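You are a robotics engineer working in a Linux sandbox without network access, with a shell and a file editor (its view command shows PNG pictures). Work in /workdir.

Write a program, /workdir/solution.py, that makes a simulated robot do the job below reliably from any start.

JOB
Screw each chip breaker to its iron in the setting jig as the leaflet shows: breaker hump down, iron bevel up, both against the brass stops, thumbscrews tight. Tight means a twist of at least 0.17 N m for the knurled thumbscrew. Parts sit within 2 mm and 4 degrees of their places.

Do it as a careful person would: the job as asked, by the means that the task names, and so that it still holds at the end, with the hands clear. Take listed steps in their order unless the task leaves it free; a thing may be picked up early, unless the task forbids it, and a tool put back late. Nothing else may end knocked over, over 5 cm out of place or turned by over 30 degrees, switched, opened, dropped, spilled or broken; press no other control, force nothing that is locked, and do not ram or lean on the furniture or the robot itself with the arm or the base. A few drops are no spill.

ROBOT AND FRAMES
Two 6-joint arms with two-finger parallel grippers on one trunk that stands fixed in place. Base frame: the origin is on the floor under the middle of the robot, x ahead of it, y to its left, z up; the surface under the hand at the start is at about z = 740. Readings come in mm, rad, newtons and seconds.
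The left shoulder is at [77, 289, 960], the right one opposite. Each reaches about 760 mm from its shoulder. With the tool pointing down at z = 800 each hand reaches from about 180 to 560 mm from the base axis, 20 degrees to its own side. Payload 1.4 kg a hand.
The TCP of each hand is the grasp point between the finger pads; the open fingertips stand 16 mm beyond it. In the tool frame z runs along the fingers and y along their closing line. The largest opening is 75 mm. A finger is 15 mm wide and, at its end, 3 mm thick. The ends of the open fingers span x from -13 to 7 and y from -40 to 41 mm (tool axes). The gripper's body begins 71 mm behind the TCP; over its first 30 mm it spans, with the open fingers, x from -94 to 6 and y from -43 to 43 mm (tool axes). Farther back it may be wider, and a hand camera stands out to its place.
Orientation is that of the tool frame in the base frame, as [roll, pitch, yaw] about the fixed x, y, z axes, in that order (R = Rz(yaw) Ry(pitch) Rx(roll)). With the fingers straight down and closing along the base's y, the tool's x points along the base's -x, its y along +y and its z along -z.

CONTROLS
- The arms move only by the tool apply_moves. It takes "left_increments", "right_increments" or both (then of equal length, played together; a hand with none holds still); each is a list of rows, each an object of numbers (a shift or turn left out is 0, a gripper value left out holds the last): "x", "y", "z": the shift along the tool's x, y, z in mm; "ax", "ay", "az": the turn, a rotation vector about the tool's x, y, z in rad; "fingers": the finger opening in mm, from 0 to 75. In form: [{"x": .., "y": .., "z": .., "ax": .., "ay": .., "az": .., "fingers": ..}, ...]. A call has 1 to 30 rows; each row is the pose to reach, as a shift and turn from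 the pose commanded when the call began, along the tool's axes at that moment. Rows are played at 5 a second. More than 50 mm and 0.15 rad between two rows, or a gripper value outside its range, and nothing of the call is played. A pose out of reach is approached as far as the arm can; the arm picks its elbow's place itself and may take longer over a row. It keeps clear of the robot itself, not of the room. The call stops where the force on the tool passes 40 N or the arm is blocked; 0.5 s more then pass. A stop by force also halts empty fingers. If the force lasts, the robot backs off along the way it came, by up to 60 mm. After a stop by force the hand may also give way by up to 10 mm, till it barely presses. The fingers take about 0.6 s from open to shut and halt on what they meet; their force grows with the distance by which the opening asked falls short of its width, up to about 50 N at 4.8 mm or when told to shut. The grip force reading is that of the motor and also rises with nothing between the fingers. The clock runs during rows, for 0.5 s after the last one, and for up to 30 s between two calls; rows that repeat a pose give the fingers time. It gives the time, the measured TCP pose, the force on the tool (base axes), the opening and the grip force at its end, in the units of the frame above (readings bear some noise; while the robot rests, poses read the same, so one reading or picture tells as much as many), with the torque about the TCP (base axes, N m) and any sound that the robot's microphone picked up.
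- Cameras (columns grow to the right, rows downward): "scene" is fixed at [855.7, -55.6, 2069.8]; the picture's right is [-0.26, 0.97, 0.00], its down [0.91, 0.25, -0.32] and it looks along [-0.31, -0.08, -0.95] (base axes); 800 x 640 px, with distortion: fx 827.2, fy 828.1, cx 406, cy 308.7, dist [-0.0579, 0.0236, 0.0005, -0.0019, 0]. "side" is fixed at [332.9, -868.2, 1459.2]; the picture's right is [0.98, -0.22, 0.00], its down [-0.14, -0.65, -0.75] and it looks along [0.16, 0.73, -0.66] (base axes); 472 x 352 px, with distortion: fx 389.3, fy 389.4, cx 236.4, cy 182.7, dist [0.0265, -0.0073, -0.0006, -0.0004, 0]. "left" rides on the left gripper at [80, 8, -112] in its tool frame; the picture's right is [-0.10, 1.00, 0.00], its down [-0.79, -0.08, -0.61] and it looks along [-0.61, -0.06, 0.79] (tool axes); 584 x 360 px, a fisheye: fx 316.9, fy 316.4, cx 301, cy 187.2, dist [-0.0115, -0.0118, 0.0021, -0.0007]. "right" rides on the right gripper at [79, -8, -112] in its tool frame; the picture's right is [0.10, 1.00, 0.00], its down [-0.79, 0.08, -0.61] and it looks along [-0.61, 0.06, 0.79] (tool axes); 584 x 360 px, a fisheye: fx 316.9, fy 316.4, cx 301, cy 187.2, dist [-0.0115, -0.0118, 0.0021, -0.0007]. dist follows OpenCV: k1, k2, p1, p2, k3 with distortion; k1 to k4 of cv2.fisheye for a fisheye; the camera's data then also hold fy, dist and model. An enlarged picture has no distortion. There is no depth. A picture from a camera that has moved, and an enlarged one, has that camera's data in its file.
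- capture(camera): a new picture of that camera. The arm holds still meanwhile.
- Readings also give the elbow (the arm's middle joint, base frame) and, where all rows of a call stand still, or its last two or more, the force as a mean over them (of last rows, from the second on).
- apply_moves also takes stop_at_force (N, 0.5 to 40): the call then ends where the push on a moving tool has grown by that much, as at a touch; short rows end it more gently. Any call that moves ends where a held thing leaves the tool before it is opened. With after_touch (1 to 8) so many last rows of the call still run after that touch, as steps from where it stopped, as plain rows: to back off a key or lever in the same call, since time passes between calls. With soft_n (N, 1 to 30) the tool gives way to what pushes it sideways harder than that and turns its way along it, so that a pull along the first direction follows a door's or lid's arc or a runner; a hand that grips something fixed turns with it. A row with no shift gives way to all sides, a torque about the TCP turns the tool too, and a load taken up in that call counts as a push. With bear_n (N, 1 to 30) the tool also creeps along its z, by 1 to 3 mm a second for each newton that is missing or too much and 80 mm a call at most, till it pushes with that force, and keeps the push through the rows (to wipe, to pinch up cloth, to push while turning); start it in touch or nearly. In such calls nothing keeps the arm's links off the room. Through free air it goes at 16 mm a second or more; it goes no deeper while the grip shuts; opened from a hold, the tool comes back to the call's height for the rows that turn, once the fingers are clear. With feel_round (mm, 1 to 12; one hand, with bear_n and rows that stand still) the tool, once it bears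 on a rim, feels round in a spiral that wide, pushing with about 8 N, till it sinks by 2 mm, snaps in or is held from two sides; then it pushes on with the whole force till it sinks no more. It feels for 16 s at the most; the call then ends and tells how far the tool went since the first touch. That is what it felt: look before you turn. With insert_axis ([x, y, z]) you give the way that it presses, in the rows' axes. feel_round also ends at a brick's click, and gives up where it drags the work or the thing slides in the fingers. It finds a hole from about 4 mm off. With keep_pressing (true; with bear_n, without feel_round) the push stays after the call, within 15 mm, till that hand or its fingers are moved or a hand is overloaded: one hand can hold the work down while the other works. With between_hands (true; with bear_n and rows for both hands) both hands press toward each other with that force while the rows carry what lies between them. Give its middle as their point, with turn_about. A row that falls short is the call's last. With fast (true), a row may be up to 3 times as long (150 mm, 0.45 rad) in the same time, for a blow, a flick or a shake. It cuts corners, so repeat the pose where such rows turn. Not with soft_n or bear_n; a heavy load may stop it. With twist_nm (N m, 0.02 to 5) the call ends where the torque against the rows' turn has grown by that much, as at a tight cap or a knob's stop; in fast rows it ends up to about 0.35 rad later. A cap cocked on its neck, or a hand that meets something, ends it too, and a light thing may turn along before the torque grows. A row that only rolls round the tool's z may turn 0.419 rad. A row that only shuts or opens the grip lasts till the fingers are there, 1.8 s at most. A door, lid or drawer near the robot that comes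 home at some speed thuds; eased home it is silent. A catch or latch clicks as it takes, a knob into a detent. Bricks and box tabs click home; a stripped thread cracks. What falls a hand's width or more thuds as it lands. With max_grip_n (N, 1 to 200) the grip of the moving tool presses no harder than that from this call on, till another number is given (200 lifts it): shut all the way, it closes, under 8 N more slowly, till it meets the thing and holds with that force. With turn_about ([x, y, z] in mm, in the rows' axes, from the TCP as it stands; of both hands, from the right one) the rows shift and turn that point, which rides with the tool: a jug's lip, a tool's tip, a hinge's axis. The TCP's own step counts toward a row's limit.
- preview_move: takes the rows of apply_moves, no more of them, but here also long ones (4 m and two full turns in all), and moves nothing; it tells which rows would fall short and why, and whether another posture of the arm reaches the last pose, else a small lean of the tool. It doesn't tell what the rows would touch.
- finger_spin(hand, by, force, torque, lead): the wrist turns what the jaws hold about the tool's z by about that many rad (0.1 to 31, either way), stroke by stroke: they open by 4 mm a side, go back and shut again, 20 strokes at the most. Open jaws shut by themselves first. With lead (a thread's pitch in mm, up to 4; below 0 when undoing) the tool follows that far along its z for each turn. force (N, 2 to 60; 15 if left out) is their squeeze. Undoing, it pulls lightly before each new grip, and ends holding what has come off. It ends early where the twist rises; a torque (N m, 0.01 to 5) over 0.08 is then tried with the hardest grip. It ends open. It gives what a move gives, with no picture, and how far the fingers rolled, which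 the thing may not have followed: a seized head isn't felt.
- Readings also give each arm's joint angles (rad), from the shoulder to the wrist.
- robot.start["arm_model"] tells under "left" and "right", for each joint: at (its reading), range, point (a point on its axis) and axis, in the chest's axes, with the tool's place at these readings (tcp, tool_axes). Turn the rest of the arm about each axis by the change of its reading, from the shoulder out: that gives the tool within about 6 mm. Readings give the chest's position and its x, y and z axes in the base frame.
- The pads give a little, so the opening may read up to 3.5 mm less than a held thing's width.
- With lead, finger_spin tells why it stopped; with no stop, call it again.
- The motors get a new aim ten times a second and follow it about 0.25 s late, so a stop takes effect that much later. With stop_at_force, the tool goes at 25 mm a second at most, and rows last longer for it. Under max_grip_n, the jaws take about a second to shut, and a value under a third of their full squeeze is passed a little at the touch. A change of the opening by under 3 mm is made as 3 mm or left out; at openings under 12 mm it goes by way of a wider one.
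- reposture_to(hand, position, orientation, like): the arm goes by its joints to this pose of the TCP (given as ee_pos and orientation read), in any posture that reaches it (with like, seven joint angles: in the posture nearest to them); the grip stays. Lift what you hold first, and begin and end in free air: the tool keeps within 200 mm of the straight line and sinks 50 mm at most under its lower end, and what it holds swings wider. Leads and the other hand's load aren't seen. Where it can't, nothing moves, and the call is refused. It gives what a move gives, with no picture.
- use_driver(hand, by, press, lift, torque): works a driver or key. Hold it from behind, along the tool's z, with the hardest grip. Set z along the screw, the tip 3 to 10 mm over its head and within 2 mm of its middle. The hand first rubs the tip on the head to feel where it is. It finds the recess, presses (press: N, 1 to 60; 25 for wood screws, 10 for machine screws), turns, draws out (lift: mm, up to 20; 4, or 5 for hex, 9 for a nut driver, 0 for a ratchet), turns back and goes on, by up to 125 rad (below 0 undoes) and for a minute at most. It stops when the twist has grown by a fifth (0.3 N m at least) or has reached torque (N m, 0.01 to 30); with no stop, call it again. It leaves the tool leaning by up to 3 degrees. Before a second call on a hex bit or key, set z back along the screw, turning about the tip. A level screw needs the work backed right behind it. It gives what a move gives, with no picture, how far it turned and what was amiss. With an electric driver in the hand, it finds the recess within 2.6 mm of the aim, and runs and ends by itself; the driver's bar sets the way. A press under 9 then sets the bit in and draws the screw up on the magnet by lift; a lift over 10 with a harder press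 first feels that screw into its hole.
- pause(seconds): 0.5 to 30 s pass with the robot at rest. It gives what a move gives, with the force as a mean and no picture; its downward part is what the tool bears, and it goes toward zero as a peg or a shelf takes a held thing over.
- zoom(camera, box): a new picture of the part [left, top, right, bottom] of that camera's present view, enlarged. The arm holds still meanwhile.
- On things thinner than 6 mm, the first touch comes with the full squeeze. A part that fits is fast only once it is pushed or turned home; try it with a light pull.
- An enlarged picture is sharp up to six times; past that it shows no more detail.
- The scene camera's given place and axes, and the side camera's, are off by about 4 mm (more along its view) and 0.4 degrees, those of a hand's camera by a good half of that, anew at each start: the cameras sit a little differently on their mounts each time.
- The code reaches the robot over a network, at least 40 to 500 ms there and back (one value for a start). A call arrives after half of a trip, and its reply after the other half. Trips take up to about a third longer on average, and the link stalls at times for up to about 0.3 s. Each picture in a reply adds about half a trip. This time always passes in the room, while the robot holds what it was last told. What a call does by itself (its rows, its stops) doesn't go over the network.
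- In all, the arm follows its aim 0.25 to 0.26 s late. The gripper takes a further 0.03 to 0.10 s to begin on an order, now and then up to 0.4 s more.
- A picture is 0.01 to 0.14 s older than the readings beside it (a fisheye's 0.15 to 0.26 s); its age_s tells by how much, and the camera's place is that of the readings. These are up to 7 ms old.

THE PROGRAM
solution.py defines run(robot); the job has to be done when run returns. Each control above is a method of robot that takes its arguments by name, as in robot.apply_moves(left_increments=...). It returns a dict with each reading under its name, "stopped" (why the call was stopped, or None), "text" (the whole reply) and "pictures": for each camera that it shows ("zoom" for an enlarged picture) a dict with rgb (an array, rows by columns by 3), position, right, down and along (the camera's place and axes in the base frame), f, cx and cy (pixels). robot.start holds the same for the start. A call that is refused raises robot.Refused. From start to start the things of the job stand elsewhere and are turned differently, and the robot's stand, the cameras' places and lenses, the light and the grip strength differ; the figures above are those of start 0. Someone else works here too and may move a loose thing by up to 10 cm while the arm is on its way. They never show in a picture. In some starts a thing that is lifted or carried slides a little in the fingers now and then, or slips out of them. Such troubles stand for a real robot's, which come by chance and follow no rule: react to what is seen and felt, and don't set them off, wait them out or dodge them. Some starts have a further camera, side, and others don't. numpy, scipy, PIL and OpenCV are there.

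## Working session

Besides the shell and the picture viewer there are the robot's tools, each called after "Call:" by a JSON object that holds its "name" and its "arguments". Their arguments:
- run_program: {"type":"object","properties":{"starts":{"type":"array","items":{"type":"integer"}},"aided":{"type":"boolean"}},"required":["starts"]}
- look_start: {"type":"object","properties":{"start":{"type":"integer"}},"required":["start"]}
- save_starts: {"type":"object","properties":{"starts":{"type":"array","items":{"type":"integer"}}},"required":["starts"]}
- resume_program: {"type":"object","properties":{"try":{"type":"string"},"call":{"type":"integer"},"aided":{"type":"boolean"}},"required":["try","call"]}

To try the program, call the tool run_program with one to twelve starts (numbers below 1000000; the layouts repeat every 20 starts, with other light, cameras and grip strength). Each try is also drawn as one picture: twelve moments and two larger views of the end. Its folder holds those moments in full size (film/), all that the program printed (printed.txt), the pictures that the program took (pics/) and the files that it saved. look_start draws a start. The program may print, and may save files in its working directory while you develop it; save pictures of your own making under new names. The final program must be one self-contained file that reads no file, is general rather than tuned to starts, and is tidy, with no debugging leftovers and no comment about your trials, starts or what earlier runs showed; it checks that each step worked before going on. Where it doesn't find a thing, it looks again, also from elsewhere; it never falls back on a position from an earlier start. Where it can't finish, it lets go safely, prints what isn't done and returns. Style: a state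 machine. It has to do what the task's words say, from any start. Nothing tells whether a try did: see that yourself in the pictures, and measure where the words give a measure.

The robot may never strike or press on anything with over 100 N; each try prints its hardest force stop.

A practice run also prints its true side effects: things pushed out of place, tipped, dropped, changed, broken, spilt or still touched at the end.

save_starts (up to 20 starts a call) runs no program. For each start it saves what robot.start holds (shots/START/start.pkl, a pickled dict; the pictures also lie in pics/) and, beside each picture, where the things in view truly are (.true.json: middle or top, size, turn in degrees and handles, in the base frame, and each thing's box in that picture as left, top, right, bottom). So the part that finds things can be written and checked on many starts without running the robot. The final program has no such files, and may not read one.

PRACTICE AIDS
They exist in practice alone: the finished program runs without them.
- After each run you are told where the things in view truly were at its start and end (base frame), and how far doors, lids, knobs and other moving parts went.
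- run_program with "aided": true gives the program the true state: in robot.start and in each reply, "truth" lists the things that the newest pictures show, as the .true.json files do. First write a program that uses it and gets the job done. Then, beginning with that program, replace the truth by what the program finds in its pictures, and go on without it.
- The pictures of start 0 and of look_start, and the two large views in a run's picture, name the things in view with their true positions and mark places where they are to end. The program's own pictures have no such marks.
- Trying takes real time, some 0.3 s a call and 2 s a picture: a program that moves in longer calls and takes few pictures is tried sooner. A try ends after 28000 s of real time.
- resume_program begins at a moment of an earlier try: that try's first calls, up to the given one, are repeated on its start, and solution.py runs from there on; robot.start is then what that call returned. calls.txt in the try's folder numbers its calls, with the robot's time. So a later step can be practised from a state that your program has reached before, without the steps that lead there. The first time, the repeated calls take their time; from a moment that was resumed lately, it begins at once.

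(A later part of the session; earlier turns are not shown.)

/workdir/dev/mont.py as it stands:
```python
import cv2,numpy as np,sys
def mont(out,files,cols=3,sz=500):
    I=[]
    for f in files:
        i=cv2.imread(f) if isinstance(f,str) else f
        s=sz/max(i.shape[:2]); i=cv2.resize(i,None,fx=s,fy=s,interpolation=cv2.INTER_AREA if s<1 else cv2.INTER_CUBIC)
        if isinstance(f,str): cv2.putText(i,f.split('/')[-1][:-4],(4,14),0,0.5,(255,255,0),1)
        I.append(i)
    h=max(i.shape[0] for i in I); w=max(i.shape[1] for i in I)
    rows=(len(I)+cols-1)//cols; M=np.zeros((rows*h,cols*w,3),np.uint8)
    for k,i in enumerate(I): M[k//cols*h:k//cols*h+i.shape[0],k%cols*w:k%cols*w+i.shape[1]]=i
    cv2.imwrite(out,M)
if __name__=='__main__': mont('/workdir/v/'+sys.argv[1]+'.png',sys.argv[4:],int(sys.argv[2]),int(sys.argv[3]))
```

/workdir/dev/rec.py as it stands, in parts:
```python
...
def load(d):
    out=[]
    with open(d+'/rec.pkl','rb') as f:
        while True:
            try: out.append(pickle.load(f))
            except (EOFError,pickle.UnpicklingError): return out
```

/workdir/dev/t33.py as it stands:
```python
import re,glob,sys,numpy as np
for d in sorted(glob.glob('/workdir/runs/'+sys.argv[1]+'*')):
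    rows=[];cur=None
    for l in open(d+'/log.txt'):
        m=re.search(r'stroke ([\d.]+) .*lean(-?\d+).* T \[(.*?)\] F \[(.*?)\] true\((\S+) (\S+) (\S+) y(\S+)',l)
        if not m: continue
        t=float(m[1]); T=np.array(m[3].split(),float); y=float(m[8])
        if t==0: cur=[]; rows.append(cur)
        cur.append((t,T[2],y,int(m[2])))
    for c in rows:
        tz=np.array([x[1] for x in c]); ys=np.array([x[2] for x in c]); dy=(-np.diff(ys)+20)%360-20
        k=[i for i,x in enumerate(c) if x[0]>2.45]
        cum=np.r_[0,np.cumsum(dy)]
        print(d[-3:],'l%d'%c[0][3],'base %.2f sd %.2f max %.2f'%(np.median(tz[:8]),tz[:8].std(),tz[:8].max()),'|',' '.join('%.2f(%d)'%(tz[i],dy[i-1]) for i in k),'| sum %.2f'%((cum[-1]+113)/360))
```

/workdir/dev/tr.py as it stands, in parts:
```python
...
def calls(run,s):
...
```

Call:
{"name": "run_program", "arguments": {"starts": [141,142,144,145,147,148,149,150,151,152,153,159], "aided": true}}

```text
start 141: the program ran to its end; ended at 1750 s after 913 calls; force stops 0; side effects: none; picture: runs/044_start141/film.png
truly, at the start (base frame, mm): narrow chip breaker middle [510.0, 160.0, 756.0], turned -90.0 degrees; narrow plane iron middle [600.0, -348.0, 757.0], turned -93.0 degrees; medium chip breaker middle [600.0, 160.0, 756.0], turned -90.0 degrees; medium plane iron middle [430.0, -353.0, 757.0], turned -90.0 degrees; wide chip breaker middle [420.0, 160.0, 756.0], turned -90.0 degrees; wide plane iron middle [510.0, -350.0, 757.0], turned -90.0 degrees; knurled thumbscrew middle [397.0, -40.0, 748.0], turned -102.0 degrees; knurled thumbscrew middle [337.0, 18.0, 749.0], turned -60.0 degrees; knurled thumbscrew middle [329.0, -149.0, 748.0], turned -54.0 degrees; plane knob middle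 [510.0, 370.0, 774.0], turned -90.0 degrees; plane frog middle [395.0, 432.0, 752.0], turned -90.0 degrees; knurled handle bolt middle [610.0, 365.0, 812.0], turned -90.0 degrees; plane handle middle [510.0, 456.0, 805.0], turned -90.0 degrees
truly, at the end (base frame, mm): narrow chip breaker middle [566.0, 0.0, 764.0], turned 180.0 degrees; narrow plane iron middle [546.0, 0.0, 768.0], turned 180.0 degrees; medium chip breaker middle [566.0, -80.0, 764.0], turned 179.0 degrees; medium plane iron middle [540.0, -80.0, 768.0], turned 180.0 degrees; wide chip breaker middle [566.0, -168.0, 764.0], turned 180.0 degrees; wide plane iron middle [536.0, -168.0, 768.0], turned 180.0 degrees; knurled thumbscrew middle [550.0, 0.0, 771.0], turned 66.0 degrees; knurled thumbscrew middle [550.0, -168.0, 771.0], turned -9.0 degrees; knurled thumbscrew middle [550.0, -80.0, 771.0], turned 13.0 degrees; plane frog middle [395.0, 432.0, 752.0], turned -90.0 degrees; steel knob ring middle [385.0, 560.0, 744.0], turned -90.0 degrees; plane handle middle [510.0, 456.0, 805.0], turned -90.0 degrees; plane knob middle [510.0, 370.0, 774.0], turned -90.0 degrees; knurled handle bolt middle [610.0, 365.0, 812.0], turned -90.0 degrees; grey plane body middle [510.0, 690.0, 776.0], turned -90.0 degrees
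troubles 1 moves 18 seated 6 tight 3 t 1750

start 142: the program ran to its end; ended at 1484 s after 898 calls; force stops 0; side effects: none; picture: runs/044_start142/film.png
truly, at the start (base frame, mm): narrow chip breaker middle [460.0, 160.0, 756.0], turned -90.0 degrees; narrow plane iron middle [550.0, -350.0, 757.0], turned -90.0 degrees; medium chip breaker middle [550.0, 160.0, 756.0], turned -90.0 degrees; medium plane iron middle [370.0, -350.0, 757.0], turned -90.0 degrees; wide chip breaker middle [370.0, 160.0, 756.0], turned -90.0 degrees; wide plane iron middle [460.0, -350.0, 757.0], turned -90.0 degrees; knurled thumbscrew middle [337.0, -16.0, 748.0], turned -133.0 degrees; knurled thumbscrew middle [326.0, -213.0, 749.0], turned -148.0 degrees; knurled thumbscrew middle [283.0, -197.0, 749.0], turned 3.0 degrees; plane knob middle [460.0, 370.0, 774.0], turned -90.0 degrees; knurled handle bolt middle [560.0, 365.0, 812.0], turned -90.0 degrees; plane frog middle [345.0, 432.0, 752.0], turned -90.0 degrees; plane handle middle [460.0, 456.0, 805.0], turned -90.0 degrees; steel knob ring middle [335.0, 560.0, 744.0], turned -90.0 degrees
truly, at the end (base frame, mm): narrow chip breaker middle [516.0, 0.0, 764.0], turned 180.0 degrees; narrow plane iron middle [496.0, 0.0, 768.0], turned 180.0 degrees; medium chip breaker middle [516.0, -80.0, 764.0], turned 179.0 degrees; medium plane iron middle [490.0, -80.0, 768.0], turned 180.0 degrees; wide chip breaker middle [516.0, -168.0, 764.0], turned 180.0 degrees; wide plane iron middle [486.0, -168.0, 768.0], turned 180.0 degrees; knurled thumbscrew middle [500.0, 0.0, 771.0], turned 100.0 degrees; knurled thumbscrew middle [500.0, -168.0, 771.0], turned 9.0 degrees; knurled thumbscrew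 middle [500.0, -80.0, 771.0], turned 154.0 degrees; plane frog middle [345.0, 432.0, 752.0], turned -90.0 degrees; steel knob ring middle [335.0, 560.0, 744.0], turned -90.0 degrees; plane handle middle [460.0, 456.0, 805.0], turned -90.0 degrees; plane knob middle [460.0, 370.0, 774.0], turned -90.0 degrees; knurled handle bolt middle [560.0, 365.0, 812.0], turned -90.0 degrees; grey plane body middle [460.0, 690.0, 776.0], turned -90.0 degrees; end rail middle [530.0, -695.0, 749.0], turned 1.0 degrees
troubles 0 moves 13 seated 6 tight 3 t 1483

start 144: the program ran to its end; ended at 1317 s after 762 calls; force stops 0; side effects: none; picture: runs/044_start144/film.png
truly, at the start (base frame, mm): narrow chip breaker middle [560.0, 60.0, 756.0], turned -90.0 degrees; narrow plane iron middle [650.0, -450.0, 757.0], turned -90.0 degrees; medium chip breaker middle [650.0, 60.0, 756.0], turned -90.0 degrees; medium plane iron middle [472.0, -454.0, 757.0], turned -90.0 degrees; wide chip breaker middle [470.0, 60.0, 756.0], turned -90.0 degrees; wide plane iron middle [560.0, -450.0, 757.0], turned -90.0 degrees; knurled thumbscrew middle [381.0, -144.0, 748.0], turned -125.0 degrees; knurled thumbscrew middle [367.0, -233.0, 749.0], turned 56.0 degrees; knurled thumbscrew middle [383.0, -362.0, 749.0], turned 35.0 degrees; steel knob ring middle [435.0, 460.0, 744.0], turned -90.0 degrees; plane frog middle [445.0, 332.0, 752.0], turned -90.0 degrees; plane handle middle [560.0, 356.0, 805.0], turned -90.0 degrees; plane knob middle [560.0, 270.0, 774.0], turned -90.0 degrees; grey plane body middle [560.0, 590.0, 776.0], turned -90.0 degrees; knurled handle bolt middle [660.0, 265.0, 812.0], turned -90.0 degrees
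truly, at the end (base frame, mm): narrow chip breaker middle [616.0, -100.0, 764.0], turned 180.0 degrees; narrow plane iron middle [595.0, -100.0, 768.0], turned -180.0 degrees; medium chip breaker middle [688.0, 53.0, 756.0], turned -90.0 degrees; medium plane iron middle [472.0, -454.0, 757.0], turned -90.0 degrees; wide chip breaker middle [616.0, -268.0, 764.0], turned 179.0 degrees; wide plane iron middle [586.0, -268.0, 768.0], turned 179.0 degrees; knurled thumbscrew middle [600.0, -100.0, 771.0], turned 160.0 degrees; knurled thumbscrew middle [600.0, -268.0, 771.0], turned -148.0 degrees; knurled thumbscrew middle [383.0, -362.0, 749.0], turned 35.0 degrees; steel knob ring middle [435.0, 460.0, 744.0], turned -90.0 degrees; plane frog middle [445.0, 332.0, 752.0], turned -90.0 degrees; plane handle middle [560.0, 356.0, 805.0], turned -90.0 degrees; grey plane body middle [560.0, 590.0, 776.0], turned -90.0 degrees; plane knob middle [560.0, 270.0, 774.0], turned -90.0 degrees
troubles 6 moves 19 seated 4 tight 2 t 1317

start 145: the program ran to its end; ended at 1704 s after 999 calls; force stops 1, the hardest at 40 N; side effects: none; picture: runs/044_start145/film.png
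truly, at the start (base frame, mm): narrow chip breaker middle [410.0, 110.0, 756.0], turned -90.0 degrees; narrow plane iron middle [500.0, -400.0, 757.0], turned -90.0 degrees; medium chip breaker middle [500.0, 110.0, 756.0], turned -90.0 degrees; medium plane iron middle [320.0, -400.0, 757.0], turned -90.0 degrees; wide chip breaker middle [320.0, 110.0, 756.0], turned -90.0 degrees; wide plane iron middle [410.0, -400.0, 757.0], turned -90.0 degrees; knurled thumbscrew middle [299.0, 7.0, 748.0], turned 52.0 degrees; knurled thumbscrew middle [231.0, -62.0, 748.0], turned 91.0 degrees; knurled thumbscrew middle [255.0, -187.0, 756.0], turned -90.0 degrees; plane knob middle [410.0, 320.0, 774.0], turned -90.0 degrees; knurled handle bolt middle [510.0, 315.0, 812.0], turned -90.0 degrees; plane frog middle [295.0, 382.0, 752.0], turned -90.0 degrees; plane handle middle [410.0, 406.0, 805.0], turned -90.0 degrees; chip breaker leaflet middle [655.0, -219.0, 873.0], turned -92.0 degrees; steel knob ring middle [285.0, 510.0, 744.0], turned -90.0 degrees
truly, at the end (base frame, mm): narrow chip breaker middle [465.0, -50.0, 764.0], turned 180.0 degrees; narrow plane iron middle [446.0, -50.0, 768.0], turned 180.0 degrees; medium chip breaker middle [466.0, -130.0, 764.0], turned 180.0 degrees; medium plane iron middle [440.0, -130.0, 768.0], turned -180.0 degrees; wide chip breaker middle [466.0, -218.0, 764.0], turned 180.0 degrees; wide plane iron middle [436.0, -218.0, 768.0], turned 180.0 degrees; knurled thumbscrew middle [449.0, -50.0, 771.0], turned 22.0 degrees; knurled thumbscrew middle [450.0, -218.0, 771.0], turned 161.0 degrees; knurled thumbscrew middle [450.0, -130.0, 771.0], turned -14.0 degrees; plane frog middle [295.0, 382.0, 752.0], turned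 -90.0 degrees; steel knob ring middle [285.0, 510.0, 744.0], turned -90.0 degrees; plane handle middle [410.0, 406.0, 805.0], turned -90.0 degrees; plane knob middle [410.0, 320.0, 774.0], turned -90.0 degrees; knurled handle bolt middle [510.0, 315.0, 812.0], turned -90.0 degrees; grey plane body middle [410.0, 640.0, 776.0], turned -90.0 degrees; end rail middle [480.0, -745.0, 749.0], turned 1.0 degrees
troubles 1 moves 15 seated 6 tight 3 t 1703

start 147: the program ran to its end; ended at 1868 s after 946 calls; force stops 1, the hardest at 40 N; side effects: none; picture: runs/044_start147/film.png
truly, at the start (base frame, mm): narrow chip breaker middle [510.0, 260.0, 756.0], turned -90.0 degrees; narrow plane iron middle [600.0, -250.0, 757.0], turned -90.0 degrees; medium chip breaker middle [600.0, 260.0, 756.0], turned -90.0 degrees; medium plane iron middle [420.0, -250.0, 757.0], turned -90.0 degrees; wide chip breaker middle [420.0, 260.0, 756.0], turned -90.0 degrees; wide plane iron middle [510.0, -250.0, 757.0], turned -90.0 degrees; knurled thumbscrew middle [348.0, 190.0, 749.0], turned 179.0 degrees; knurled thumbscrew middle [384.0, 131.0, 751.0], turned 94.0 degrees; knurled thumbscrew middle [362.0, -140.0, 749.0], turned 144.0 degrees; plane knob middle [510.0, 470.0, 774.0], turned -90.0 degrees; plane frog middle [395.0, 532.0, 752.0], turned -90.0 degrees; knurled handle bolt middle [610.0, 465.0, 812.0], turned -90.0 degrees; plane handle middle [510.0, 556.0, 805.0], turned -90.0 degrees
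truly, at the end (base frame, mm): narrow chip breaker middle [566.0, 100.0, 764.0], turned 179.0 degrees; narrow plane iron middle [546.0, 100.0, 768.0], turned 179.0 degrees; medium chip breaker middle [566.0, 20.0, 764.0], turned -180.0 degrees; medium plane iron middle [540.0, 20.0, 768.0], turned 180.0 degrees; wide chip breaker middle [566.0, -68.0, 764.0], turned 180.0 degrees; wide plane iron middle [536.0, -68.0, 768.0], turned 180.0 degrees; knurled thumbscrew middle [550.0, 100.0, 771.0], turned -106.0 degrees; knurled thumbscrew middle [550.0, 20.0, 771.0], turned 50.0 degrees; knurled thumbscrew middle [550.0, -68.0, 771.0], turned -55.0 degrees; plane frog middle [395.0, 532.0, 752.0], turned -90.0 degrees; plane handle middle [510.0, 556.0, 805.0], turned -90.0 degrees; steel knob ring middle [385.0, 660.0, 744.0], turned -90.0 degrees; plane knob middle [510.0, 470.0, 774.0], turned -90.0 degrees; knurled handle bolt middle [610.0, 465.0, 812.0], turned -90.0 degrees; end rail middle [580.0, -595.0, 749.0], turned 1.0 degrees
troubles 0 moves 14 seated 6 tight 3 t 1867

start 148: the program ran to its end; ended at 1663 s after 1009 calls; force stops 6, the hardest at 43 N; side effects: none; picture: runs/044_start148/film.png
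truly, at the start (base frame, mm): narrow chip breaker middle [410.0, 110.0, 756.0], turned -90.0 degrees; narrow plane iron middle [500.0, -400.0, 757.0], turned -90.0 degrees; medium chip breaker middle [500.0, 110.0, 756.0], turned -90.0 degrees; medium plane iron middle [320.0, -400.0, 757.0], turned -90.0 degrees; wide chip breaker middle [320.0, 110.0, 756.0], turned -90.0 degrees; wide plane iron middle [410.0, -400.0, 757.0], turned -90.0 degrees; knurled thumbscrew middle [256.0, 24.0, 749.0], turned -70.0 degrees; knurled thumbscrew middle [291.0, -138.0, 749.0], turned 66.0 degrees; knurled thumbscrew middle [287.0, -218.0, 749.0], turned 103.0 degrees; plane knob middle [410.0, 320.0, 774.0], turned -90.0 degrees; knurled handle bolt middle [510.0, 315.0, 812.0], turned -90.0 degrees; plane frog middle [295.0, 382.0, 752.0], turned -90.0 degrees; plane handle middle [410.0, 406.0, 805.0], turned -90.0 degrees; steel knob ring middle [285.0, 510.0, 744.0], turned -90.0 degrees
truly, at the end (base frame, mm): narrow chip breaker middle [466.0, -50.0, 764.0], turned 180.0 degrees; narrow plane iron middle [446.0, -50.0, 768.0], turned 180.0 degrees; medium chip breaker middle [466.0, -130.0, 764.0], turned 180.0 degrees; medium plane iron middle [441.0, -130.0, 768.0], turned -180.0 degrees; wide chip breaker middle [466.0, -218.0, 764.0], turned 180.0 degrees; wide plane iron middle [436.0, -218.0, 768.0], turned 180.0 degrees; knurled thumbscrew middle [450.0, -50.0, 771.0], turned -139.0 degrees; knurled thumbscrew middle [450.0, -218.0, 771.0], turned -144.0 degrees; knurled thumbscrew middle [450.0, -130.0, 771.0], turned -101.0 degrees; plane frog middle [295.0, 382.0, 752.0], turned -90.0 degrees; steel knob ring middle [285.0, 510.0, 744.0], turned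 -90.0 degrees; plane handle middle [410.0, 406.0, 805.0], turned -90.0 degrees; plane knob middle [410.0, 320.0, 774.0], turned -90.0 degrees; knurled handle bolt middle [510.0, 315.0, 812.0], turned -90.0 degrees; grey plane body middle [410.0, 640.0, 776.0], turned -90.0 degrees; end rail middle [480.0, -745.0, 749.0], turned 1.0 degrees
troubles 6 moves 13 seated 6 tight 3 t 1662

start 149: the program ran to its end; ended at 1434 s after 859 calls; force stops 1, the hardest at 40 N; side effects: none; picture: runs/044_start149/film.png
truly, at the start (base frame, mm): narrow chip breaker middle [410.0, 160.0, 756.0], turned -90.0 degrees; narrow plane iron middle [500.0, -350.0, 757.0], turned -90.0 degrees; medium chip breaker middle [500.0, 160.0, 756.0], turned -90.0 degrees; medium plane iron middle [320.0, -350.0, 757.0], turned -90.0 degrees; wide chip breaker middle [320.0, 160.0, 756.0], turned -90.0 degrees; wide plane iron middle [410.0, -350.0, 757.0], turned -90.0 degrees; knurled thumbscrew middle [245.0, 91.0, 749.0], turned 84.0 degrees; knurled thumbscrew middle [290.0, -76.0, 751.0], turned -85.0 degrees; knurled thumbscrew middle [275.0, -226.0, 749.0], turned 16.0 degrees; plane knob middle [410.0, 370.0, 774.0], turned -90.0 degrees; knurled handle bolt middle [510.0, 365.0, 812.0], turned -90.0 degrees; plane frog middle [295.0, 432.0, 752.0], turned -90.0 degrees; plane handle middle [410.0, 456.0, 805.0], turned -90.0 degrees; chip breaker leaflet middle [680.0, -44.0, 873.0], turned -91.0 degrees
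truly, at the end (base frame, mm): narrow chip breaker middle [466.0, 0.0, 764.0], turned -180.0 degrees; narrow plane iron middle [446.0, 0.0, 768.0], turned 180.0 degrees; medium chip breaker middle [466.0, -80.0, 764.0], turned 180.0 degrees; medium plane iron middle [440.0, -80.0, 768.0], turned 180.0 degrees; wide chip breaker middle [466.0, -168.0, 764.0], turned 180.0 degrees; wide plane iron middle [436.0, -168.0, 768.0], turned 179.0 degrees; knurled thumbscrew middle [450.0, 0.0, 771.0], turned -50.0 degrees; knurled thumbscrew middle [450.0, -168.0, 771.0], turned 140.0 degrees; knurled thumbscrew middle [450.0, -80.0, 771.0], turned -166.0 degrees; plane frog middle [295.0, 432.0, 752.0], turned -90.0 degrees; plane handle middle [410.0, 456.0, 805.0], turned -90.0 degrees; steel knob ring middle [285.0, 560.0, 744.0], turned -90.0 degrees; plane knob middle [410.0, 370.0, 774.0], turned -90.0 degrees; knurled handle bolt middle [510.0, 365.0, 812.0], turned -90.0 degrees; grey plane body middle [410.0, 690.0, 776.0], turned -90.0 degrees; end rail middle [480.0, -695.0, 749.0], turned 1.0 degrees
troubles 2 moves 12 seated 6 tight 3 t 1434

start 150: the program ran to its end; ended at 1549 s after 927 calls; force stops 1, the hardest at 40 N; side effects: none; picture: runs/044_start150/film.png
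truly, at the start (base frame, mm): narrow chip breaker middle [510.0, 60.0, 756.0], turned -90.0 degrees; narrow plane iron middle [600.0, -450.0, 757.0], turned -90.0 degrees; medium chip breaker middle [600.0, 60.0, 756.0], turned -90.0 degrees; medium plane iron middle [433.0, -439.0, 757.0], turned -92.0 degrees; wide chip breaker middle [420.0, 60.0, 756.0], turned -90.0 degrees; wide plane iron middle [510.0, -450.0, 757.0], turned -90.0 degrees; knurled thumbscrew middle [377.0, -67.0, 749.0], turned 137.0 degrees; knurled thumbscrew middle [385.0, -157.0, 749.0], turned 71.0 degrees; knurled thumbscrew middle [390.0, -233.0, 751.0], turned -99.0 degrees; steel knob ring middle [385.0, 460.0, 744.0], turned -90.0 degrees; plane frog middle [395.0, 332.0, 752.0], turned -90.0 degrees; plane handle middle [510.0, 356.0, 805.0], turned -90.0 degrees; plane knob middle [510.0, 270.0, 774.0], turned -90.0 degrees; grey plane body middle [510.0, 590.0, 776.0], turned -90.0 degrees; knurled handle bolt middle [610.0, 265.0, 812.0], turned -90.0 degrees
truly, at the end (base frame, mm): narrow chip breaker middle [565.0, -100.0, 764.0], turned 180.0 degrees; narrow plane iron middle [546.0, -100.0, 768.0], turned -180.0 degrees; medium chip breaker middle [566.0, -180.0, 764.0], turned 180.0 degrees; medium plane iron middle [541.0, -180.0, 768.0], turned 180.0 degrees; wide chip breaker middle [566.0, -268.0, 764.0], turned 180.0 degrees; wide plane iron middle [536.0, -268.0, 768.0], turned 179.0 degrees; knurled thumbscrew middle [550.0, -180.0, 771.0], turned -151.0 degrees; knurled thumbscrew middle [550.0, -268.0, 771.0], turned 134.0 degrees; knurled thumbscrew middle [549.0, -100.0, 771.0], turned 109.0 degrees; steel knob ring middle [385.0, 460.0, 744.0], turned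 -90.0 degrees; plane frog middle [395.0, 332.0, 752.0], turned -90.0 degrees; plane handle middle [510.0, 356.0, 805.0], turned -90.0 degrees; grey plane body middle [510.0, 590.0, 776.0], turned -90.0 degrees; plane knob middle [510.0, 270.0, 774.0], turned -90.0 degrees
troubles 3 moves 13 seated 6 tight 3 t 1548

start 151: the program ran to its end; ended at 1679 s after 962 calls; force stops 0; side effects: none; picture: runs/044_start151/film.png
truly, at the start (base frame, mm): narrow chip breaker middle [460.0, 110.0, 756.0], turned -90.0 degrees; narrow plane iron middle [550.0, -400.0, 757.0], turned -90.0 degrees; medium chip breaker middle [550.0, 110.0, 756.0], turned -90.0 degrees; medium plane iron middle [367.0, -384.0, 757.0], turned -90.0 degrees; wide chip breaker middle [370.0, 110.0, 756.0], turned -90.0 degrees; wide plane iron middle [469.0, -400.0, 757.0], turned -93.0 degrees; knurled thumbscrew middle [313.0, -26.0, 749.0], turned -101.0 degrees; knurled thumbscrew middle [347.0, -156.0, 748.0], turned -21.0 degrees; knurled thumbscrew middle [282.0, -246.0, 749.0], turned 78.0 degrees; plane knob middle [460.0, 320.0, 774.0], turned -90.0 degrees; knurled handle bolt middle [560.0, 315.0, 812.0], turned -90.0 degrees; plane frog middle [345.0, 382.0, 752.0], turned -90.0 degrees; plane handle middle [460.0, 406.0, 805.0], turned -90.0 degrees
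truly, at the end (base frame, mm): narrow chip breaker middle [516.0, -50.0, 764.0], turned 180.0 degrees; narrow plane iron middle [495.0, -50.0, 768.0], turned 180.0 degrees; medium chip breaker middle [516.0, -130.0, 764.0], turned 180.0 degrees; medium plane iron middle [491.0, -130.0, 768.0], turned 180.0 degrees; wide chip breaker middle [516.0, -218.0, 764.0], turned 180.0 degrees; wide plane iron middle [486.0, -218.0, 768.0], turned 180.0 degrees; knurled thumbscrew middle [500.0, -130.0, 771.0], turned 53.0 degrees; knurled thumbscrew middle [500.0, -218.0, 771.0], turned 89.0 degrees; knurled thumbscrew middle [500.0, -50.0, 771.0], turned -56.0 degrees; plane frog middle [345.0, 382.0, 752.0], turned -90.0 degrees; steel knob ring middle [335.0, 510.0, 744.0], turned -90.0 degrees; plane handle middle [460.0, 406.0, 805.0], turned -90.0 degrees; plane knob middle [460.0, 320.0, 774.0], turned -90.0 degrees; grey plane body middle [460.0, 640.0, 776.0], turned -90.0 degrees; knurled handle bolt middle [560.0, 315.0, 812.0], turned -90.0 degrees
troubles 0 moves 21 seated 6 tight 3 t 1678

start 152: the program ran to its end; ended at 1582 s after 882 calls; force stops 0; side effects: none; picture: runs/044_start152/film.png
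truly, at the start (base frame, mm): narrow chip breaker middle [510.0, 160.0, 756.0], turned -90.0 degrees; narrow plane iron middle [588.0, -350.0, 757.0], turned -92.0 degrees; medium chip breaker middle [600.0, 160.0, 756.0], turned -90.0 degrees; medium plane iron middle [417.0, -335.0, 757.0], turned -89.0 degrees; wide chip breaker middle [420.0, 160.0, 756.0], turned -90.0 degrees; wide plane iron middle [510.0, -350.0, 757.0], turned -90.0 degrees; knurled thumbscrew middle [330.0, 92.0, 749.0], turned -58.0 degrees; knurled thumbscrew middle [331.0, -73.0, 748.0], turned -14.0 degrees; knurled thumbscrew middle [355.0, -137.0, 756.0], turned -90.0 degrees; plane knob middle [510.0, 370.0, 774.0], turned -90.0 degrees; plane frog middle [395.0, 432.0, 752.0], turned -90.0 degrees; knurled handle bolt middle [610.0, 365.0, 812.0], turned -90.0 degrees; plane handle middle [510.0, 456.0, 805.0], turned -90.0 degrees
truly, at the end (base frame, mm): narrow chip breaker middle [566.0, 0.0, 764.0], turned 180.0 degrees; narrow plane iron middle [546.0, 0.0, 768.0], turned 180.0 degrees; medium chip breaker middle [566.0, -80.0, 764.0], turned 180.0 degrees; medium plane iron middle [540.0, -80.0, 768.0], turned 180.0 degrees; wide chip breaker middle [566.0, -168.0, 764.0], turned 179.0 degrees; wide plane iron middle [536.0, -168.0, 768.0], turned 179.0 degrees; knurled thumbscrew middle [550.0, -168.0, 771.0], turned 111.0 degrees; knurled thumbscrew middle [550.0, 0.0, 771.0], turned -108.0 degrees; knurled thumbscrew middle [550.0, -80.0, 771.0], turned 55.0 degrees; plane frog middle [395.0, 432.0, 752.0], turned -90.0 degrees; steel knob ring middle [385.0, 560.0, 744.0], turned -90.0 degrees; plane handle middle [510.0, 456.0, 805.0], turned -90.0 degrees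; plane knob middle [510.0, 370.0, 774.0], turned -90.0 degrees; knurled handle bolt middle [610.0, 365.0, 812.0], turned -90.0 degrees; grey plane body middle [510.0, 690.0, 776.0], turned -90.0 degrees
troubles 0 moves 12 seated 6 tight 3 t 1582

start 153: the program ran to its end; ended at 1715 s after 864 calls; force stops 0; side effects: none; picture: runs/044_start153/film.png
truly, at the start (base frame, mm): narrow chip breaker middle [460.0, 210.0, 756.0], turned -90.0 degrees; narrow plane iron middle [539.0, -302.0, 757.0], turned -90.0 degrees; medium chip breaker middle [550.0, 210.0, 756.0], turned -90.0 degrees; medium plane iron middle [380.0, -302.0, 757.0], turned -87.0 degrees; wide chip breaker middle [370.0, 210.0, 756.0], turned -90.0 degrees; wide plane iron middle [460.0, -300.0, 757.0], turned -90.0 degrees; knurled thumbscrew middle [299.0, 96.0, 749.0], turned 108.0 degrees; knurled thumbscrew middle [276.0, -60.0, 749.0], turned 127.0 degrees; knurled thumbscrew middle [328.0, -147.0, 749.0], turned 165.0 degrees; plane knob middle [460.0, 420.0, 774.0], turned -90.0 degrees; knurled handle bolt middle [560.0, 415.0, 812.0], turned -90.0 degrees; plane frog middle [345.0, 482.0, 752.0], turned -90.0 degrees; plane handle middle [460.0, 506.0, 805.0], turned -90.0 degrees; end rail middle [530.0, -645.0, 749.0], turned 1.0 degrees; steel knob ring middle [335.0, 610.0, 744.0], turned -90.0 degrees; end rail middle [530.0, -715.0, 749.0], turned -1.0 degrees
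truly, at the end (base frame, mm): narrow chip breaker middle [516.0, 50.0, 764.0], turned 180.0 degrees; narrow plane iron middle [496.0, 50.0, 768.0], turned 179.0 degrees; medium chip breaker middle [516.0, -30.0, 764.0], turned 179.0 degrees; medium plane iron middle [490.0, -30.0, 768.0], turned 180.0 degrees; wide chip breaker middle [516.0, -118.0, 764.0], turned 180.0 degrees; wide plane iron middle [486.0, -118.0, 768.0], turned 180.0 degrees; knurled thumbscrew middle [500.0, -118.0, 771.0], turned -156.0 degrees; knurled thumbscrew middle [500.0, 50.0, 771.0], turned 3.0 degrees; knurled thumbscrew middle [500.0, -30.0, 771.0], turned -43.0 degrees; plane frog middle [345.0, 482.0, 752.0], turned -90.0 degrees; plane handle middle [460.0, 506.0, 805.0], turned -90.0 degrees; steel knob ring middle [335.0, 610.0, 744.0], turned -90.0 degrees; plane knob middle [460.0, 420.0, 774.0], turned -90.0 degrees; knurled handle bolt middle [560.0, 415.0, 812.0], turned -90.0 degrees; end rail middle [530.0, -645.0, 749.0], turned 1.0 degrees; grey plane body middle [460.0, 740.0, 776.0], turned -90.0 degrees
troubles 1 moves 14 seated 6 tight 3 t 1714

start 159: the program ran to its end; ended at 1480 s after 867 calls; force stops 0; side effects: none; picture: runs/044_start159/film.png
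truly, at the start (base frame, mm): narrow chip breaker middle [460.0, 160.0, 756.0], turned -90.0 degrees; narrow plane iron middle [550.0, -350.0, 757.0], turned -90.0 degrees; medium chip breaker middle [550.0, 160.0, 756.0], turned -90.0 degrees; medium plane iron middle [370.0, -350.0, 757.0], turned -90.0 degrees; wide chip breaker middle [370.0, 160.0, 756.0], turned -90.0 degrees; wide plane iron middle [462.0, -350.0, 757.0], turned -93.0 degrees; knurled thumbscrew middle [298.0, 53.0, 749.0], turned 53.0 degrees; knurled thumbscrew middle [344.0, -76.0, 748.0], turned 75.0 degrees; knurled thumbscrew middle [310.0, -215.0, 749.0], turned -66.0 degrees; plane knob middle [460.0, 370.0, 774.0], turned -90.0 degrees; plane frog middle [345.0, 432.0, 752.0], turned -90.0 degrees; knurled handle bolt middle [560.0, 365.0, 812.0], turned -90.0 degrees
truly, at the end (base frame, mm): narrow chip breaker middle [516.0, 0.0, 764.0], turned -180.0 degrees; narrow plane iron middle [496.0, 0.0, 768.0], turned -180.0 degrees; medium chip breaker middle [516.0, -80.0, 764.0], turned 180.0 degrees; medium plane iron middle [490.0, -80.0, 768.0], turned 180.0 degrees; wide chip breaker middle [516.0, -168.0, 764.0], turned 179.0 degrees; wide plane iron middle [486.0, -168.0, 768.0], turned 179.0 degrees; knurled thumbscrew middle [500.0, -80.0, 771.0], turned -108.0 degrees; knurled thumbscrew middle [500.0, 0.0, 771.0], turned 149.0 degrees; knurled thumbscrew middle [500.0, -168.0, 771.0], turned 94.0 degrees; plane frog middle [345.0, 432.0, 752.0], turned -90.0 degrees; steel knob ring middle [335.0, 560.0, 744.0], turned -90.0 degrees; plane handle middle [460.0, 456.0, 805.0], turned -90.0 degrees; plane knob middle [460.0, 370.0, 774.0], turned -90.0 degrees; knurled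 handle bolt middle [560.0, 365.0, 812.0], turned -90.0 degrees; grey plane body middle [460.0, 690.0, 776.0], turned -90.0 degrees; end rail middle [530.0, -695.0, 749.0], turned 1.0 degrees
troubles 0 moves 15 seated 6 tight 3 t 1480
```

```bash
cd /workdir/dev; ./sm 044 | cut -c1-900; python3 t33.py 044 | sed 's/base \([^ ]*\) sd [^|]*|/b\1/' | cut -c1-220
```

```text
044_start141 30:wBr 68:nBl 103:DmBl 121:mBr 157:wIr 192:mIr 225:DnIr 236:nIr 272:Sr 309:T 459:Sr 495:T 638:Sl [645 grasp the left arm can't reach that far] 675:Sl 716:Sr 751:T END troubles 1 moves 18 tight 3 real 2040 cpu 79 t=1750 learnfail 0
044_start142 26:search 33:wBr 68:nBl 104:DmBl 120:mBr 160:mIr 192:mIr 223:wIr 255:nIr 284:nIr 321:Sr 358:T 500:Sr 534:T 671:Sl 715:Sl 748:T END troubles 0 moves 13 tight 3 real 1864 cpu 68 t=1483 learnfail 0
044_start144 32:wBr 66:DnBl 80:nBr 117:DmBl [128 drag the medium chip breaker didn't follow the fingers] 130:search 137:DmBl [149 drag the medium chip breaker didn't follow the fingers] 151:search 158:DmBl [170 drag the medium chip breaker didn't follow the fingers] 172:search [175 choose no way is known to fetch the medium chip breaker] 175:search [176 choose no way is known to fetch the medium chip breaker] 176:search [177 choose no way is known to fetch the medium chip breaker] 182:wIr 217:DnIr 231:nIr 265:nIr 303:Sr 340:T 513:Sr 559:Sr 595:T END troubles 6 moves 19 tight 2 real 1642 cpu 82 t=1317 learnfail 0
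044_start145 29:wBr 63:nBr 99:mBr 135:wIr 171:mIr 202:mIr 237:mIr 271:nIr 304:nIr 342:Sr <358 stopped in row 3 (right hand): t> [358 carry the right arm didn't get there: stopped in row 3 (right hand): the he] 360:search 369:Sr 406:T 570:Sr 614:Sr 649:T 788:Sr 830:Sr 862:T <940 stopped in row 1 (right hand): t> END troubles 1 moves 15 tight 3 real 2114 cpu 95 t=1703 learnfail 0
044_start147 32:wBl 67:nBl 98:DmBl 112:mBl 152:mIr 184:mIr 218:wIr 252:DnIr 265:nIr 299:nIl 339:Sl 375:T <504 stopped in row 1 (left hand): th> 517:Sr 553:T 707:Sl 748:Sl 783:T END troubles 0 moves 14 tight 3 real 2189 cpu 79 t=1867 learnfail 0
044_start148 26:search 32:wBr 66:nBr 103:mBr 142:wIr 177:mIr 214:mIr 249:nIr 284:nIr 329:Sl 365:T <446 stopped in row 1 (right hand): t> [446 turn_screw the thumbscrew isn't between the fingers] 448:T <475 stopped in row 1 (right hand): t> [475 turn_screw the thumbscrew isn't between the fingers] 477:T <502 stopped in row 1 (right hand): t> [502 turn_screw the thumbscrew isn't between the fingers] 504:T 552:Sr 597:Sr 634:T <756 stopped in row 3 (right hand): t> <758 stopped in row 8 (right hand): t> [758 turn_screw the hand has met something while it turned the thumbscrew] 760:T <780 stopped in row 1 (right hand): t> [780 turn_screw the thumbscrew isn't between the fingers] 782:T 810:Sr 845:T <936 stopped in row 1 (right hand): t> [976 turn_screw the thumbscrew isn't between the fingers] 978:T END troubles 6 moves 13 tight 3 real 2013 cpu 78 t=1662 learnfail 0
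044_start149 30:wBr 63:nBr 100:DmBl [111 drag the medium chip breaker didn't follow the fingers] 113:search 120:mBr 157:mIr 188:wIr 225:nIr 256:nIr 294:Sr 335:T 466:Sr 503:T 638:Sr 677:Sr 714:T <804 stopped in row 1 (right hand): t> [804 turn_screw the thumbscrew isn't between the fingers] 806:T END troubles 2 moves 12 tight 3 real 1876 cpu 69 t=1434 learnfail 0
044_start150 30:wBr 64:nBr 99:DmBl 116:mBr 152:mIr 186:wIr 218:DnIr 229:nIr 264:nIr 304:Sr 340:T <446 stopped in row 5 (right hand): t> [446 turn_screw the hand has met something while it turned the thumbscrew] 448:T <477 stopped in row 4 (right hand): t> [477 turn_screw the hand has met something while it turned the thumbscrew] 479:T [499 turn_screw the thumbscrew isn't between the fingers] 501:T 527:Sr 569:T 709:Sr 748:Sr 784:T <890 stopped in row 1 (right hand): t> END troubles 3 moves 13 tight 3 real 2016 cpu 68 t=1548 learnfail 0
044_start151 26:search 32:wBr 69:nBr 105:DmBl 122:mBr 158:mIr 195:wIr 225:nIr 258:nIr 298:Sr 334:T 483:Sr 517:T 694:Sr 735:Sr 786:Sr 822:T END troubles 0 moves 21 tight 3 real 1975 cpu 66 t=1678 learnfail 0
044_start152 30:wBr 70:DnBl 87:nBr 123:DmBl 141:mBr 178:mIr 214:wIr 250:nIr 278:nIr 316:Sl 353:T 516:Sr 553:T 694:Sr 731:T END troubles 0 moves 12 tight 3 real 1918 cpu 60 t=1582 learnfail 0
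044_start153 29:wBr 64:nBl 100:mBl 139:mIr 171:wIr <186 stopped in row 10 (right hand): > [186 carry the right arm didn't get there: stopped in row 10 (right hand): the h] 188:search 195:wIr 228:nIr 260:nIr 296:search 320:Sl 357:T 506:Sr 543:T 686:Sr 721:T END troubles 1 moves 14 tight 3 real 1974 cpu 64 t=1714 learnfail 2
044_start159 30:wBr 67:nBl 99:DmBl 117:mBr 155:mIr 184:mIr 216:wIr 250:nIr 283:nIr 320:Sr 357:T 491:Sr 527:T 681:Sr 718:T END troubles 0 moves 15 tight 3 real 1834 cpu 69 t=1480 learnfail 0
141 l20 b0.07 0.09(89) 0.04(89) 0.12(46) 0.13(46) 0.24(45) 0.30(45) 0.41(38) 0.50(0) 0.46(0) 0.56(0) | sum 3.64
141 l12 b0.07 0.08(113) 0.10(57) 0.15(46) 0.18(45) 0.28(43) 0.38(44) 0.65(33) 0.65(0) 0.73(0) 0.74(0) | sum 3.57
141 l33 b0.05 0.06(77) 0.08(71) 0.09(46) 0.14(47) 0.22(46) 0.22(47) 0.77(19) 0.76(0) 0.22(0) 0.78(0) | sum 3.66
142 l12 b0.07 0.07(113) 0.08(58) 0.15(45) 0.25(46) 0.28(45) 0.36(45) 0.88(26) 0.71(0) 0.83(0) 0.85(0) | sum 3.57
142 l12 b0.05 0.03(112) 0.07(59) 0.15(45) 0.25(46) 0.28(45) 0.34(41) 0.42(30) 0.38(0) 0.48(0) 0.41(0) | sum 3.56
142 l13 b0.06 0.10(102) 0.10(67) 0.35(47) 0.26(44) 0.33(45) 0.26(43) 0.51(29) 0.41(0) 0.52(0) 0.45(0) | sum 3.60
144 l20 b0.04 0.06(90) 0.08(91) 0.18(45) 0.26(43) 0.28(43) 0.34(45) 0.88(36) 0.99(0) 0.70(0) 0.93(0) | sum 3.64
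144 l38 b0.04 0.04(77) 0.10(70) 0.10(54) 0.14(47) 0.19(46) 0.34(47) 0.35(12) 0.42(0) 0.32(0) 0.54(0) | sum 3.66
145 l12 b0.07 0.10(88) 0.07(90) 0.12(48) 0.18(46) 0.20(45) 0.57(33) 0.31(41) 0.75(9) 0.72(0) 0.75(0) 0.68(0) | sum 3.66
145 l12 b0.06 0.05(114) 0.06(58) 0.19(46) 0.29(46) 0.25(45) 0.32(44) 0.64(28) 0.58(0) 0.59(0) 0.61(0) | sum 3.57
145 l12 b0.04 0.07(114) 0.12(58) 0.07(1) 0.18(46) 0.18(44) 0.27(45) 0.40(42) 0.62(29) 0.68(0) 0.63(0) | sum 3.56
147 l20 b0.07 0.03(113) 0.17(59) 0.06(46) 0.20(46) 0.24(45) 0.37(46) 0.97(24) 1.10(0) 0.77(0) 0.08(-1) | sum 3.56
147 l20 b0.06 0.14(90) 0.08(90) 0.18(46) 0.27(46) 0.25(45) 0.38(45) 0.93(26) 0.84(0) 0.81(0) 0.98(0) | sum 3.63
147 l27 b0.05 0.03(77) 0.11(73) 0.15(47) 0.18(47) 0.33(46) 0.28(45) 0.54(22) 0.63(0) 0.41(0) 0.37(0) | sum 3.67
148 l12 b0.06 0.03(112) 0.10(59) 0.11(47) 0.22(45) 0.35(44) 0.43(41) 0.77(32) 0.80(0) 0.84(0) 1.02(0) | sum 3.57
148 l12 b0.05 0.14(113) 0.13(58) 0.20(46) 0.37(44) 0.32(45) 0.39(44) 0.43(31) -0.02(0) 0.67(0) 0.84(0) 0.73(0) | sum 3.57
148 l12 b0.08 0.06(101) 0.11(65) 0.16(5) 0.16(45) 0.28(45) 0.36(45) 0.28(43) 0.74(26) 0.59(0) 0.69(0) | sum 3.60
149 l12 b0.04 0.11(113) 0.10(60) 0.24(47) 0.22(45) 0.39(45) 0.30(39) 0.44(30) 0.45(0) 0.39(0) 0.45(1) | sum 3.56
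149 l12 b0.04 0.04(113) 0.08(58) 0.20(47) 0.23(44) 0.27(44) 0.32(44) 0.66(30) 0.69(0) 0.71(0) 0.67(0) | sum 3.57
149 l12 b0.04 0.05(114) 0.14(57) 0.17(47) 0.24(45) 0.35(44) 0.35(44) 0.55(27) 0.58(0) 0.57(0) 0.40(0) | sum 3.56
150 l12 b0.04 0.10(113) 0.07(58) 0.15(46) 0.22(44) 0.24(45) 0.35(43) 0.02(1) 0.49(30) 0.54(0) 0.03(0) 0.53(0) 0.56(0) | sum 3.57
150 l12 b0.07 0.09(113) 0.01(58) 0.16(45) 0.21(46) 0.29(36) 0.35(44) 0.87(36) 0.77(-1) 0.69(0) 0.83(0) | sum 3.56
150 l20 b0.07 0.08(88) 0.04(90) 0.16(47) 0.25(45) 0.23(46) 0.84(1) 0.36(39) 0.58(35) 0.38(0) 0.62(0) | sum 3.64
151 l20 b0.07 0.12(100) 0.10(68) 0.27(50) 0.26(46) 0.25(45) 0.41(44) 0.58(17) 0.48(0) 0.46(0) 0.55(0) | sum 3.59
151 l12 b0.08 0.12(113) 0.07(57) 0.16(46) 0.13(46) 0.28(42) 0.43(42) 0.76(35) 0.72(0) 0.71(0) 0.73(0) | sum 3.57
151 l12 b0.08 0.06(112) 0.05(58) 0.22(46) 0.09(45) 0.25(45) 0.38(44) 0.64(29) 0.49(0) 0.62(0) 0.46(0) | sum 3.57
152 l33 b0.06 0.09(78) 0.06(70) 0.19(47) 0.18(47) 0.17(38) 0.20(46) 0.59(25) 0.58(0) 0.68(0) 0.60(0) | sum 3.66
152 l12 b0.07 0.07(114) 0.06(58) 0.17(46) 0.22(46) 0.34(45) 0.42(45) 1.03(26) 0.82(0) 0.78(0) 0.90(0) | sum 3.57
152 l20 b0.05 0.06(90) 0.05(91) 0.16(46) 0.11(46) 0.27(46) 0.40(45) 0.93(27) 0.78(-1) 0.91(1) 0.91(0) | sum 3.63
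153 l12 b0.05 0.09(101) 0.08(66) 0.64(38) 0.65(34) 0.42(35) 0.33(36) 0.61(38) 0.52(21) 0.55(0) 0.51(0) | sum 3.59
153 l12 b0.08 0.08(113) 0.13(59) 0.12(45) 0.22(45) 0.19(41) 0.32(44) 0.86(33) 0.78(0) 0.75(0) 0.74(0) | sum 3.57
153 l20 b0.06 0.07(101) 0.08(65) 0.16(47) 0.29(45) 0.19(44) 0.44(44) 0.54(26) 0.51(0) 0.37(0) 0.52(0) | sum 3.59
159 l12 b0.08 0.06(113) 0.07(58) 0.17(46) 0.28(45) 0.22(44) 0.35(44) 0.54(29) 0.50(0) 0.62(0) 0.61(0) | sum 3.57
159 l12 b0.07 0.06(113) 0.10(57) 0.19(46) 0.23(46) 0.33(45) 0.33(44) 0.53(27) 0.27(0) 0.53(0) 0.56(0) | sum 3.57
159 l20 b0.04 0.14(88) 0.11(88) 0.16(50) 0.26(46) 0.35(46) 0.35(43) 0.37(32) 0.39(0) 0.46(0) 0.37(0) | sum 3.64
```

```bash
cd /workdir/dev; cat > t42.py <<'E'
import sys,glob,re
from lib import *
for d in sorted(glob.glob('/workdir/runs/'+sys.argv[1]+'*')):
    rec=load(d); calls={n:x for n,k,x in rec if k=='call'}
    L=open(d+'/log.txt').read().split('\n'); out=[]; cur=None
    for l in L:
        m=re.match(r'\[(\d+) (\d+)\] +stroke ([\d.]+) \((\S+) (\S+) (\S+) .*lean(-?\d+)',l)
        if not m: continue
        n=int(m[1]); t=float(m[3])
        if t==0: cur=[]; out.append(cur)
        if t>2.9:
            nm,k,r=calls[n]; side='left' if 'left_increments' in k else 'right'
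            F=[calls[n-i][2][side+'_force'][2] for i in(3,2,1,0)]; z=[calls[n-i][2][side+'_ee_pos'][2] for i in(3,2,1,0)]
            cur.append((side[0],np.hypot(*(np.array(r[side+'_ee_pos'][:2])-(77,289 if side=='left' else -289))),int(m[7]),*F,z[0]-z[1]))
    for c in out:
        a=np.array([x[3:] for x in c]); print(d[-3:],c[0][0],'r%.0f l%d'%c[0][1:3],'F before/bear/grip/end, dz: med',np.median(a,0).round(0),'max',a.max(0).round(0))
E
python3 t42.py 044
```

```text
Traceback (most recent call last):
  File "/workdir/dev/t42.py", line 13, in <module>
    F=[calls[n-i][2][side+'_force'][2] for i in(3,2,1,0)]; z=[calls[n-i][2][side+'_ee_pos'][2] for i in(3,2,1,0)]
       ~~~~~~~~~~~~~^^^^^^^^^^^^^^^
KeyError: 'right_force'
```

```bash
cd /workdir/dev; W=190 ./lg 044_start144 108 175; cat t23.py
```

```text
[111 177]   sighting narrow B near (-59.7 80.4 26.5 y-0.0 t0.1@-177) r0.98 true(-59 80 24 y0 t0 top26)
[111 177] APPROACH medium B l c3.0 (-31 241 37 yaw-15 lean42 cant0) -> (-191.0 239.5 19.0 y90.1 t0.0@130) drag
[117 195]   sighting medium B near (-26.5 239.9 18.9 y90.1 t0.0@-104) r0.98 true(-25 240 16 y90 t0 top18)
[117 195] DRAG medium B l c3.0 (-32 241 36 yaw-15 lean42 cant0) -> (-191.0 239.5 19.0 y90.1 t0.0@130) drag
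[120 198]   sighting medium B near (-26.6 240.1 18.9 y90.2 t0.0@-94) r0.98 true(-25 240 16 y90 t0 top18)
[128 218]   sighting medium B near (-189.1 240.6 19.0 y90.3 t0.0@126) r0.01 true(-12 235 16 y89 t0 top18)
[128 218]   sighting medium B any False r0.00 
[128 218] TROUBLE drag the medium chip breaker didn't follow the fingers
[128 218] PRINT drag: the medium chip breaker didn't follow the fingers
[128 218] RECOVER
[130 222] SEARCH
[133 228]   sighting medium B near (-191.0 243.0 19.0 y90.0 t0.0@86) r0.03 true(-12 235 16 y89 t0 top18)
[133 228]   sighting medium B any (-12.8 234.9 19.0 y89.6 t0.0@-154) r1.00 true(-12 235 16 y89 t0 top18)
[133 228] APPROACH medium B l c3.3 (-30 236 37 yaw-15 lean42 cant0) -> (-192.8 234.9 19.0 y89.6 t0.0@-154) drag
[137 240]   sighting medium B near (-13.4 235.2 18.9 y89.5 t0.1@-127) r0.97 true(-12 235 16 y89 t0 top18)
[137 240] DRAG medium B l c3.3 (-31 237 36 yaw-15 lean42 cant0) -> (-192.8 234.9 19.0 y89.6 t0.0@-154) drag
[140 243]   sighting medium B near (-13.7 235.2 18.9 y89.5 t0.1@-114) r0.98 true(-12 235 16 y89 t0 top18)
[149 265]   sighting medium B near (-192.2 240.0 19.0 y89.5 t0.0@-98) r0.01 true(1 233 16 y91 t0 top19)
[149 265]   sighting medium B any False r0.00 
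[149 265] TROUBLE drag the medium chip breaker didn't follow the fingers
[149 265] PRINT drag: the medium chip breaker didn't follow the fingers
[149 265] RECOVER
[151 269] SEARCH
[154 275]   sighting medium B near (-192.9 226.1 19.0 y89.6 t0.0@90) r0.21 true(1 233 16 y91 t0 top19)
[154 275]   sighting medium B any (-0.2 232.7 19.0 y90.9 t0.0@97) r1.00 true(1 233 16 y91 t0 top19)
[154 275] APPROACH medium B l c3.8 (-18 234 37 yaw-15 lean42 cant0) -> (-195.2 232.7 19.0 y90.9 t0.0@97) drag
[158 287]   sighting medium B near (-0.7 233.3 18.9 y91.4 t0.0@-110) r0.97 true(1 233 16 y91 t0 top19)
[158 287] DRAG medium B l c3.8 (-18 234 36 yaw-15 lean42 cant0) -> (-195.2 232.7 19.0 y90.9 t0.0@97) drag
[161 290]   sighting medium B near (-1.0 233.3 18.9 y91.6 t0.0@-88) r0.99 true(1 233 16 y91 t0 top19)
[170 312]   sighting medium B near (-193.6 224.3 19.0 y91.0 t0.0@104) r0.11 true(13 233 16 y90 t0 top18)
[170 312]   sighting medium B any False r0.00 
[170 312] TROUBLE drag the medium chip breaker didn't follow the fingers
[170 312] PRINT drag: the medium chip breaker didn't follow the fingers
[170 312] RECOVER
[172 316] SEARCH
[175 323]   sighting medium B near (-195.2 225.8 19.0 y90.9 t0.0@89) r0.21 true(13 233 16 y90 t0 top18)
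[175 323]   sighting medium B any (12.1 232.3 19.0 y89.9 t0.0@157) r1.00 true(13 233 16 y90 t0 top18)
[175 323] TROUBLE choose no way is known to fetch the medium chip breaker
[175 323] PRINT choose: no way is known to fetch the medium chip breaker
[175 323] RECOVER
[175 323] SEARCH
from lib import *
import sys
run,a,b,side=sys.argv[1],int(sys.argv[2]),int(sys.argv[3]),sys.argv[4]
L=[(n,d) for n,k,d in load('/workdir/runs/'+run) if k=='call']
def rd(r): return pose(Rotation.from_euler('xyz',r[side+'_orientation']).as_matrix(),r[side+'_ee_pos'])
cmd=None; 
for n,(name,k,r) in L:
    if side+'_ee_pos' not in r: continue
    read=rd(r)
    if name=='apply_moves' and side+'_increments' in k:
        rows=k[side+'_increments']; w=rows[-1]
        if cmd is None: cmd=read
        else: cmd=cmd@pose(turn(np.array([w['ax'],w['ay'],w['az']])),[w['x'],w['y'],w['z']])
        if r['stopped']: cmd=read
        if a<=n<=b:
            c=change_between(read,cmd)
            print(n,len(rows),'f%s'%rows[0].get('fingers','-'),'read',read[:3,3].round(1),'yaw%.0f'%(np.arctan2(-read[0,1],read[1,1])/DEG),'lead',c[:3].round(1),(c[3:]/DEG).round(1),'F',np.round(r[side+'_force']),'T',np.round(r[side+'_wrist_torque'],2),'S' if r['stopped'] else '')
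```

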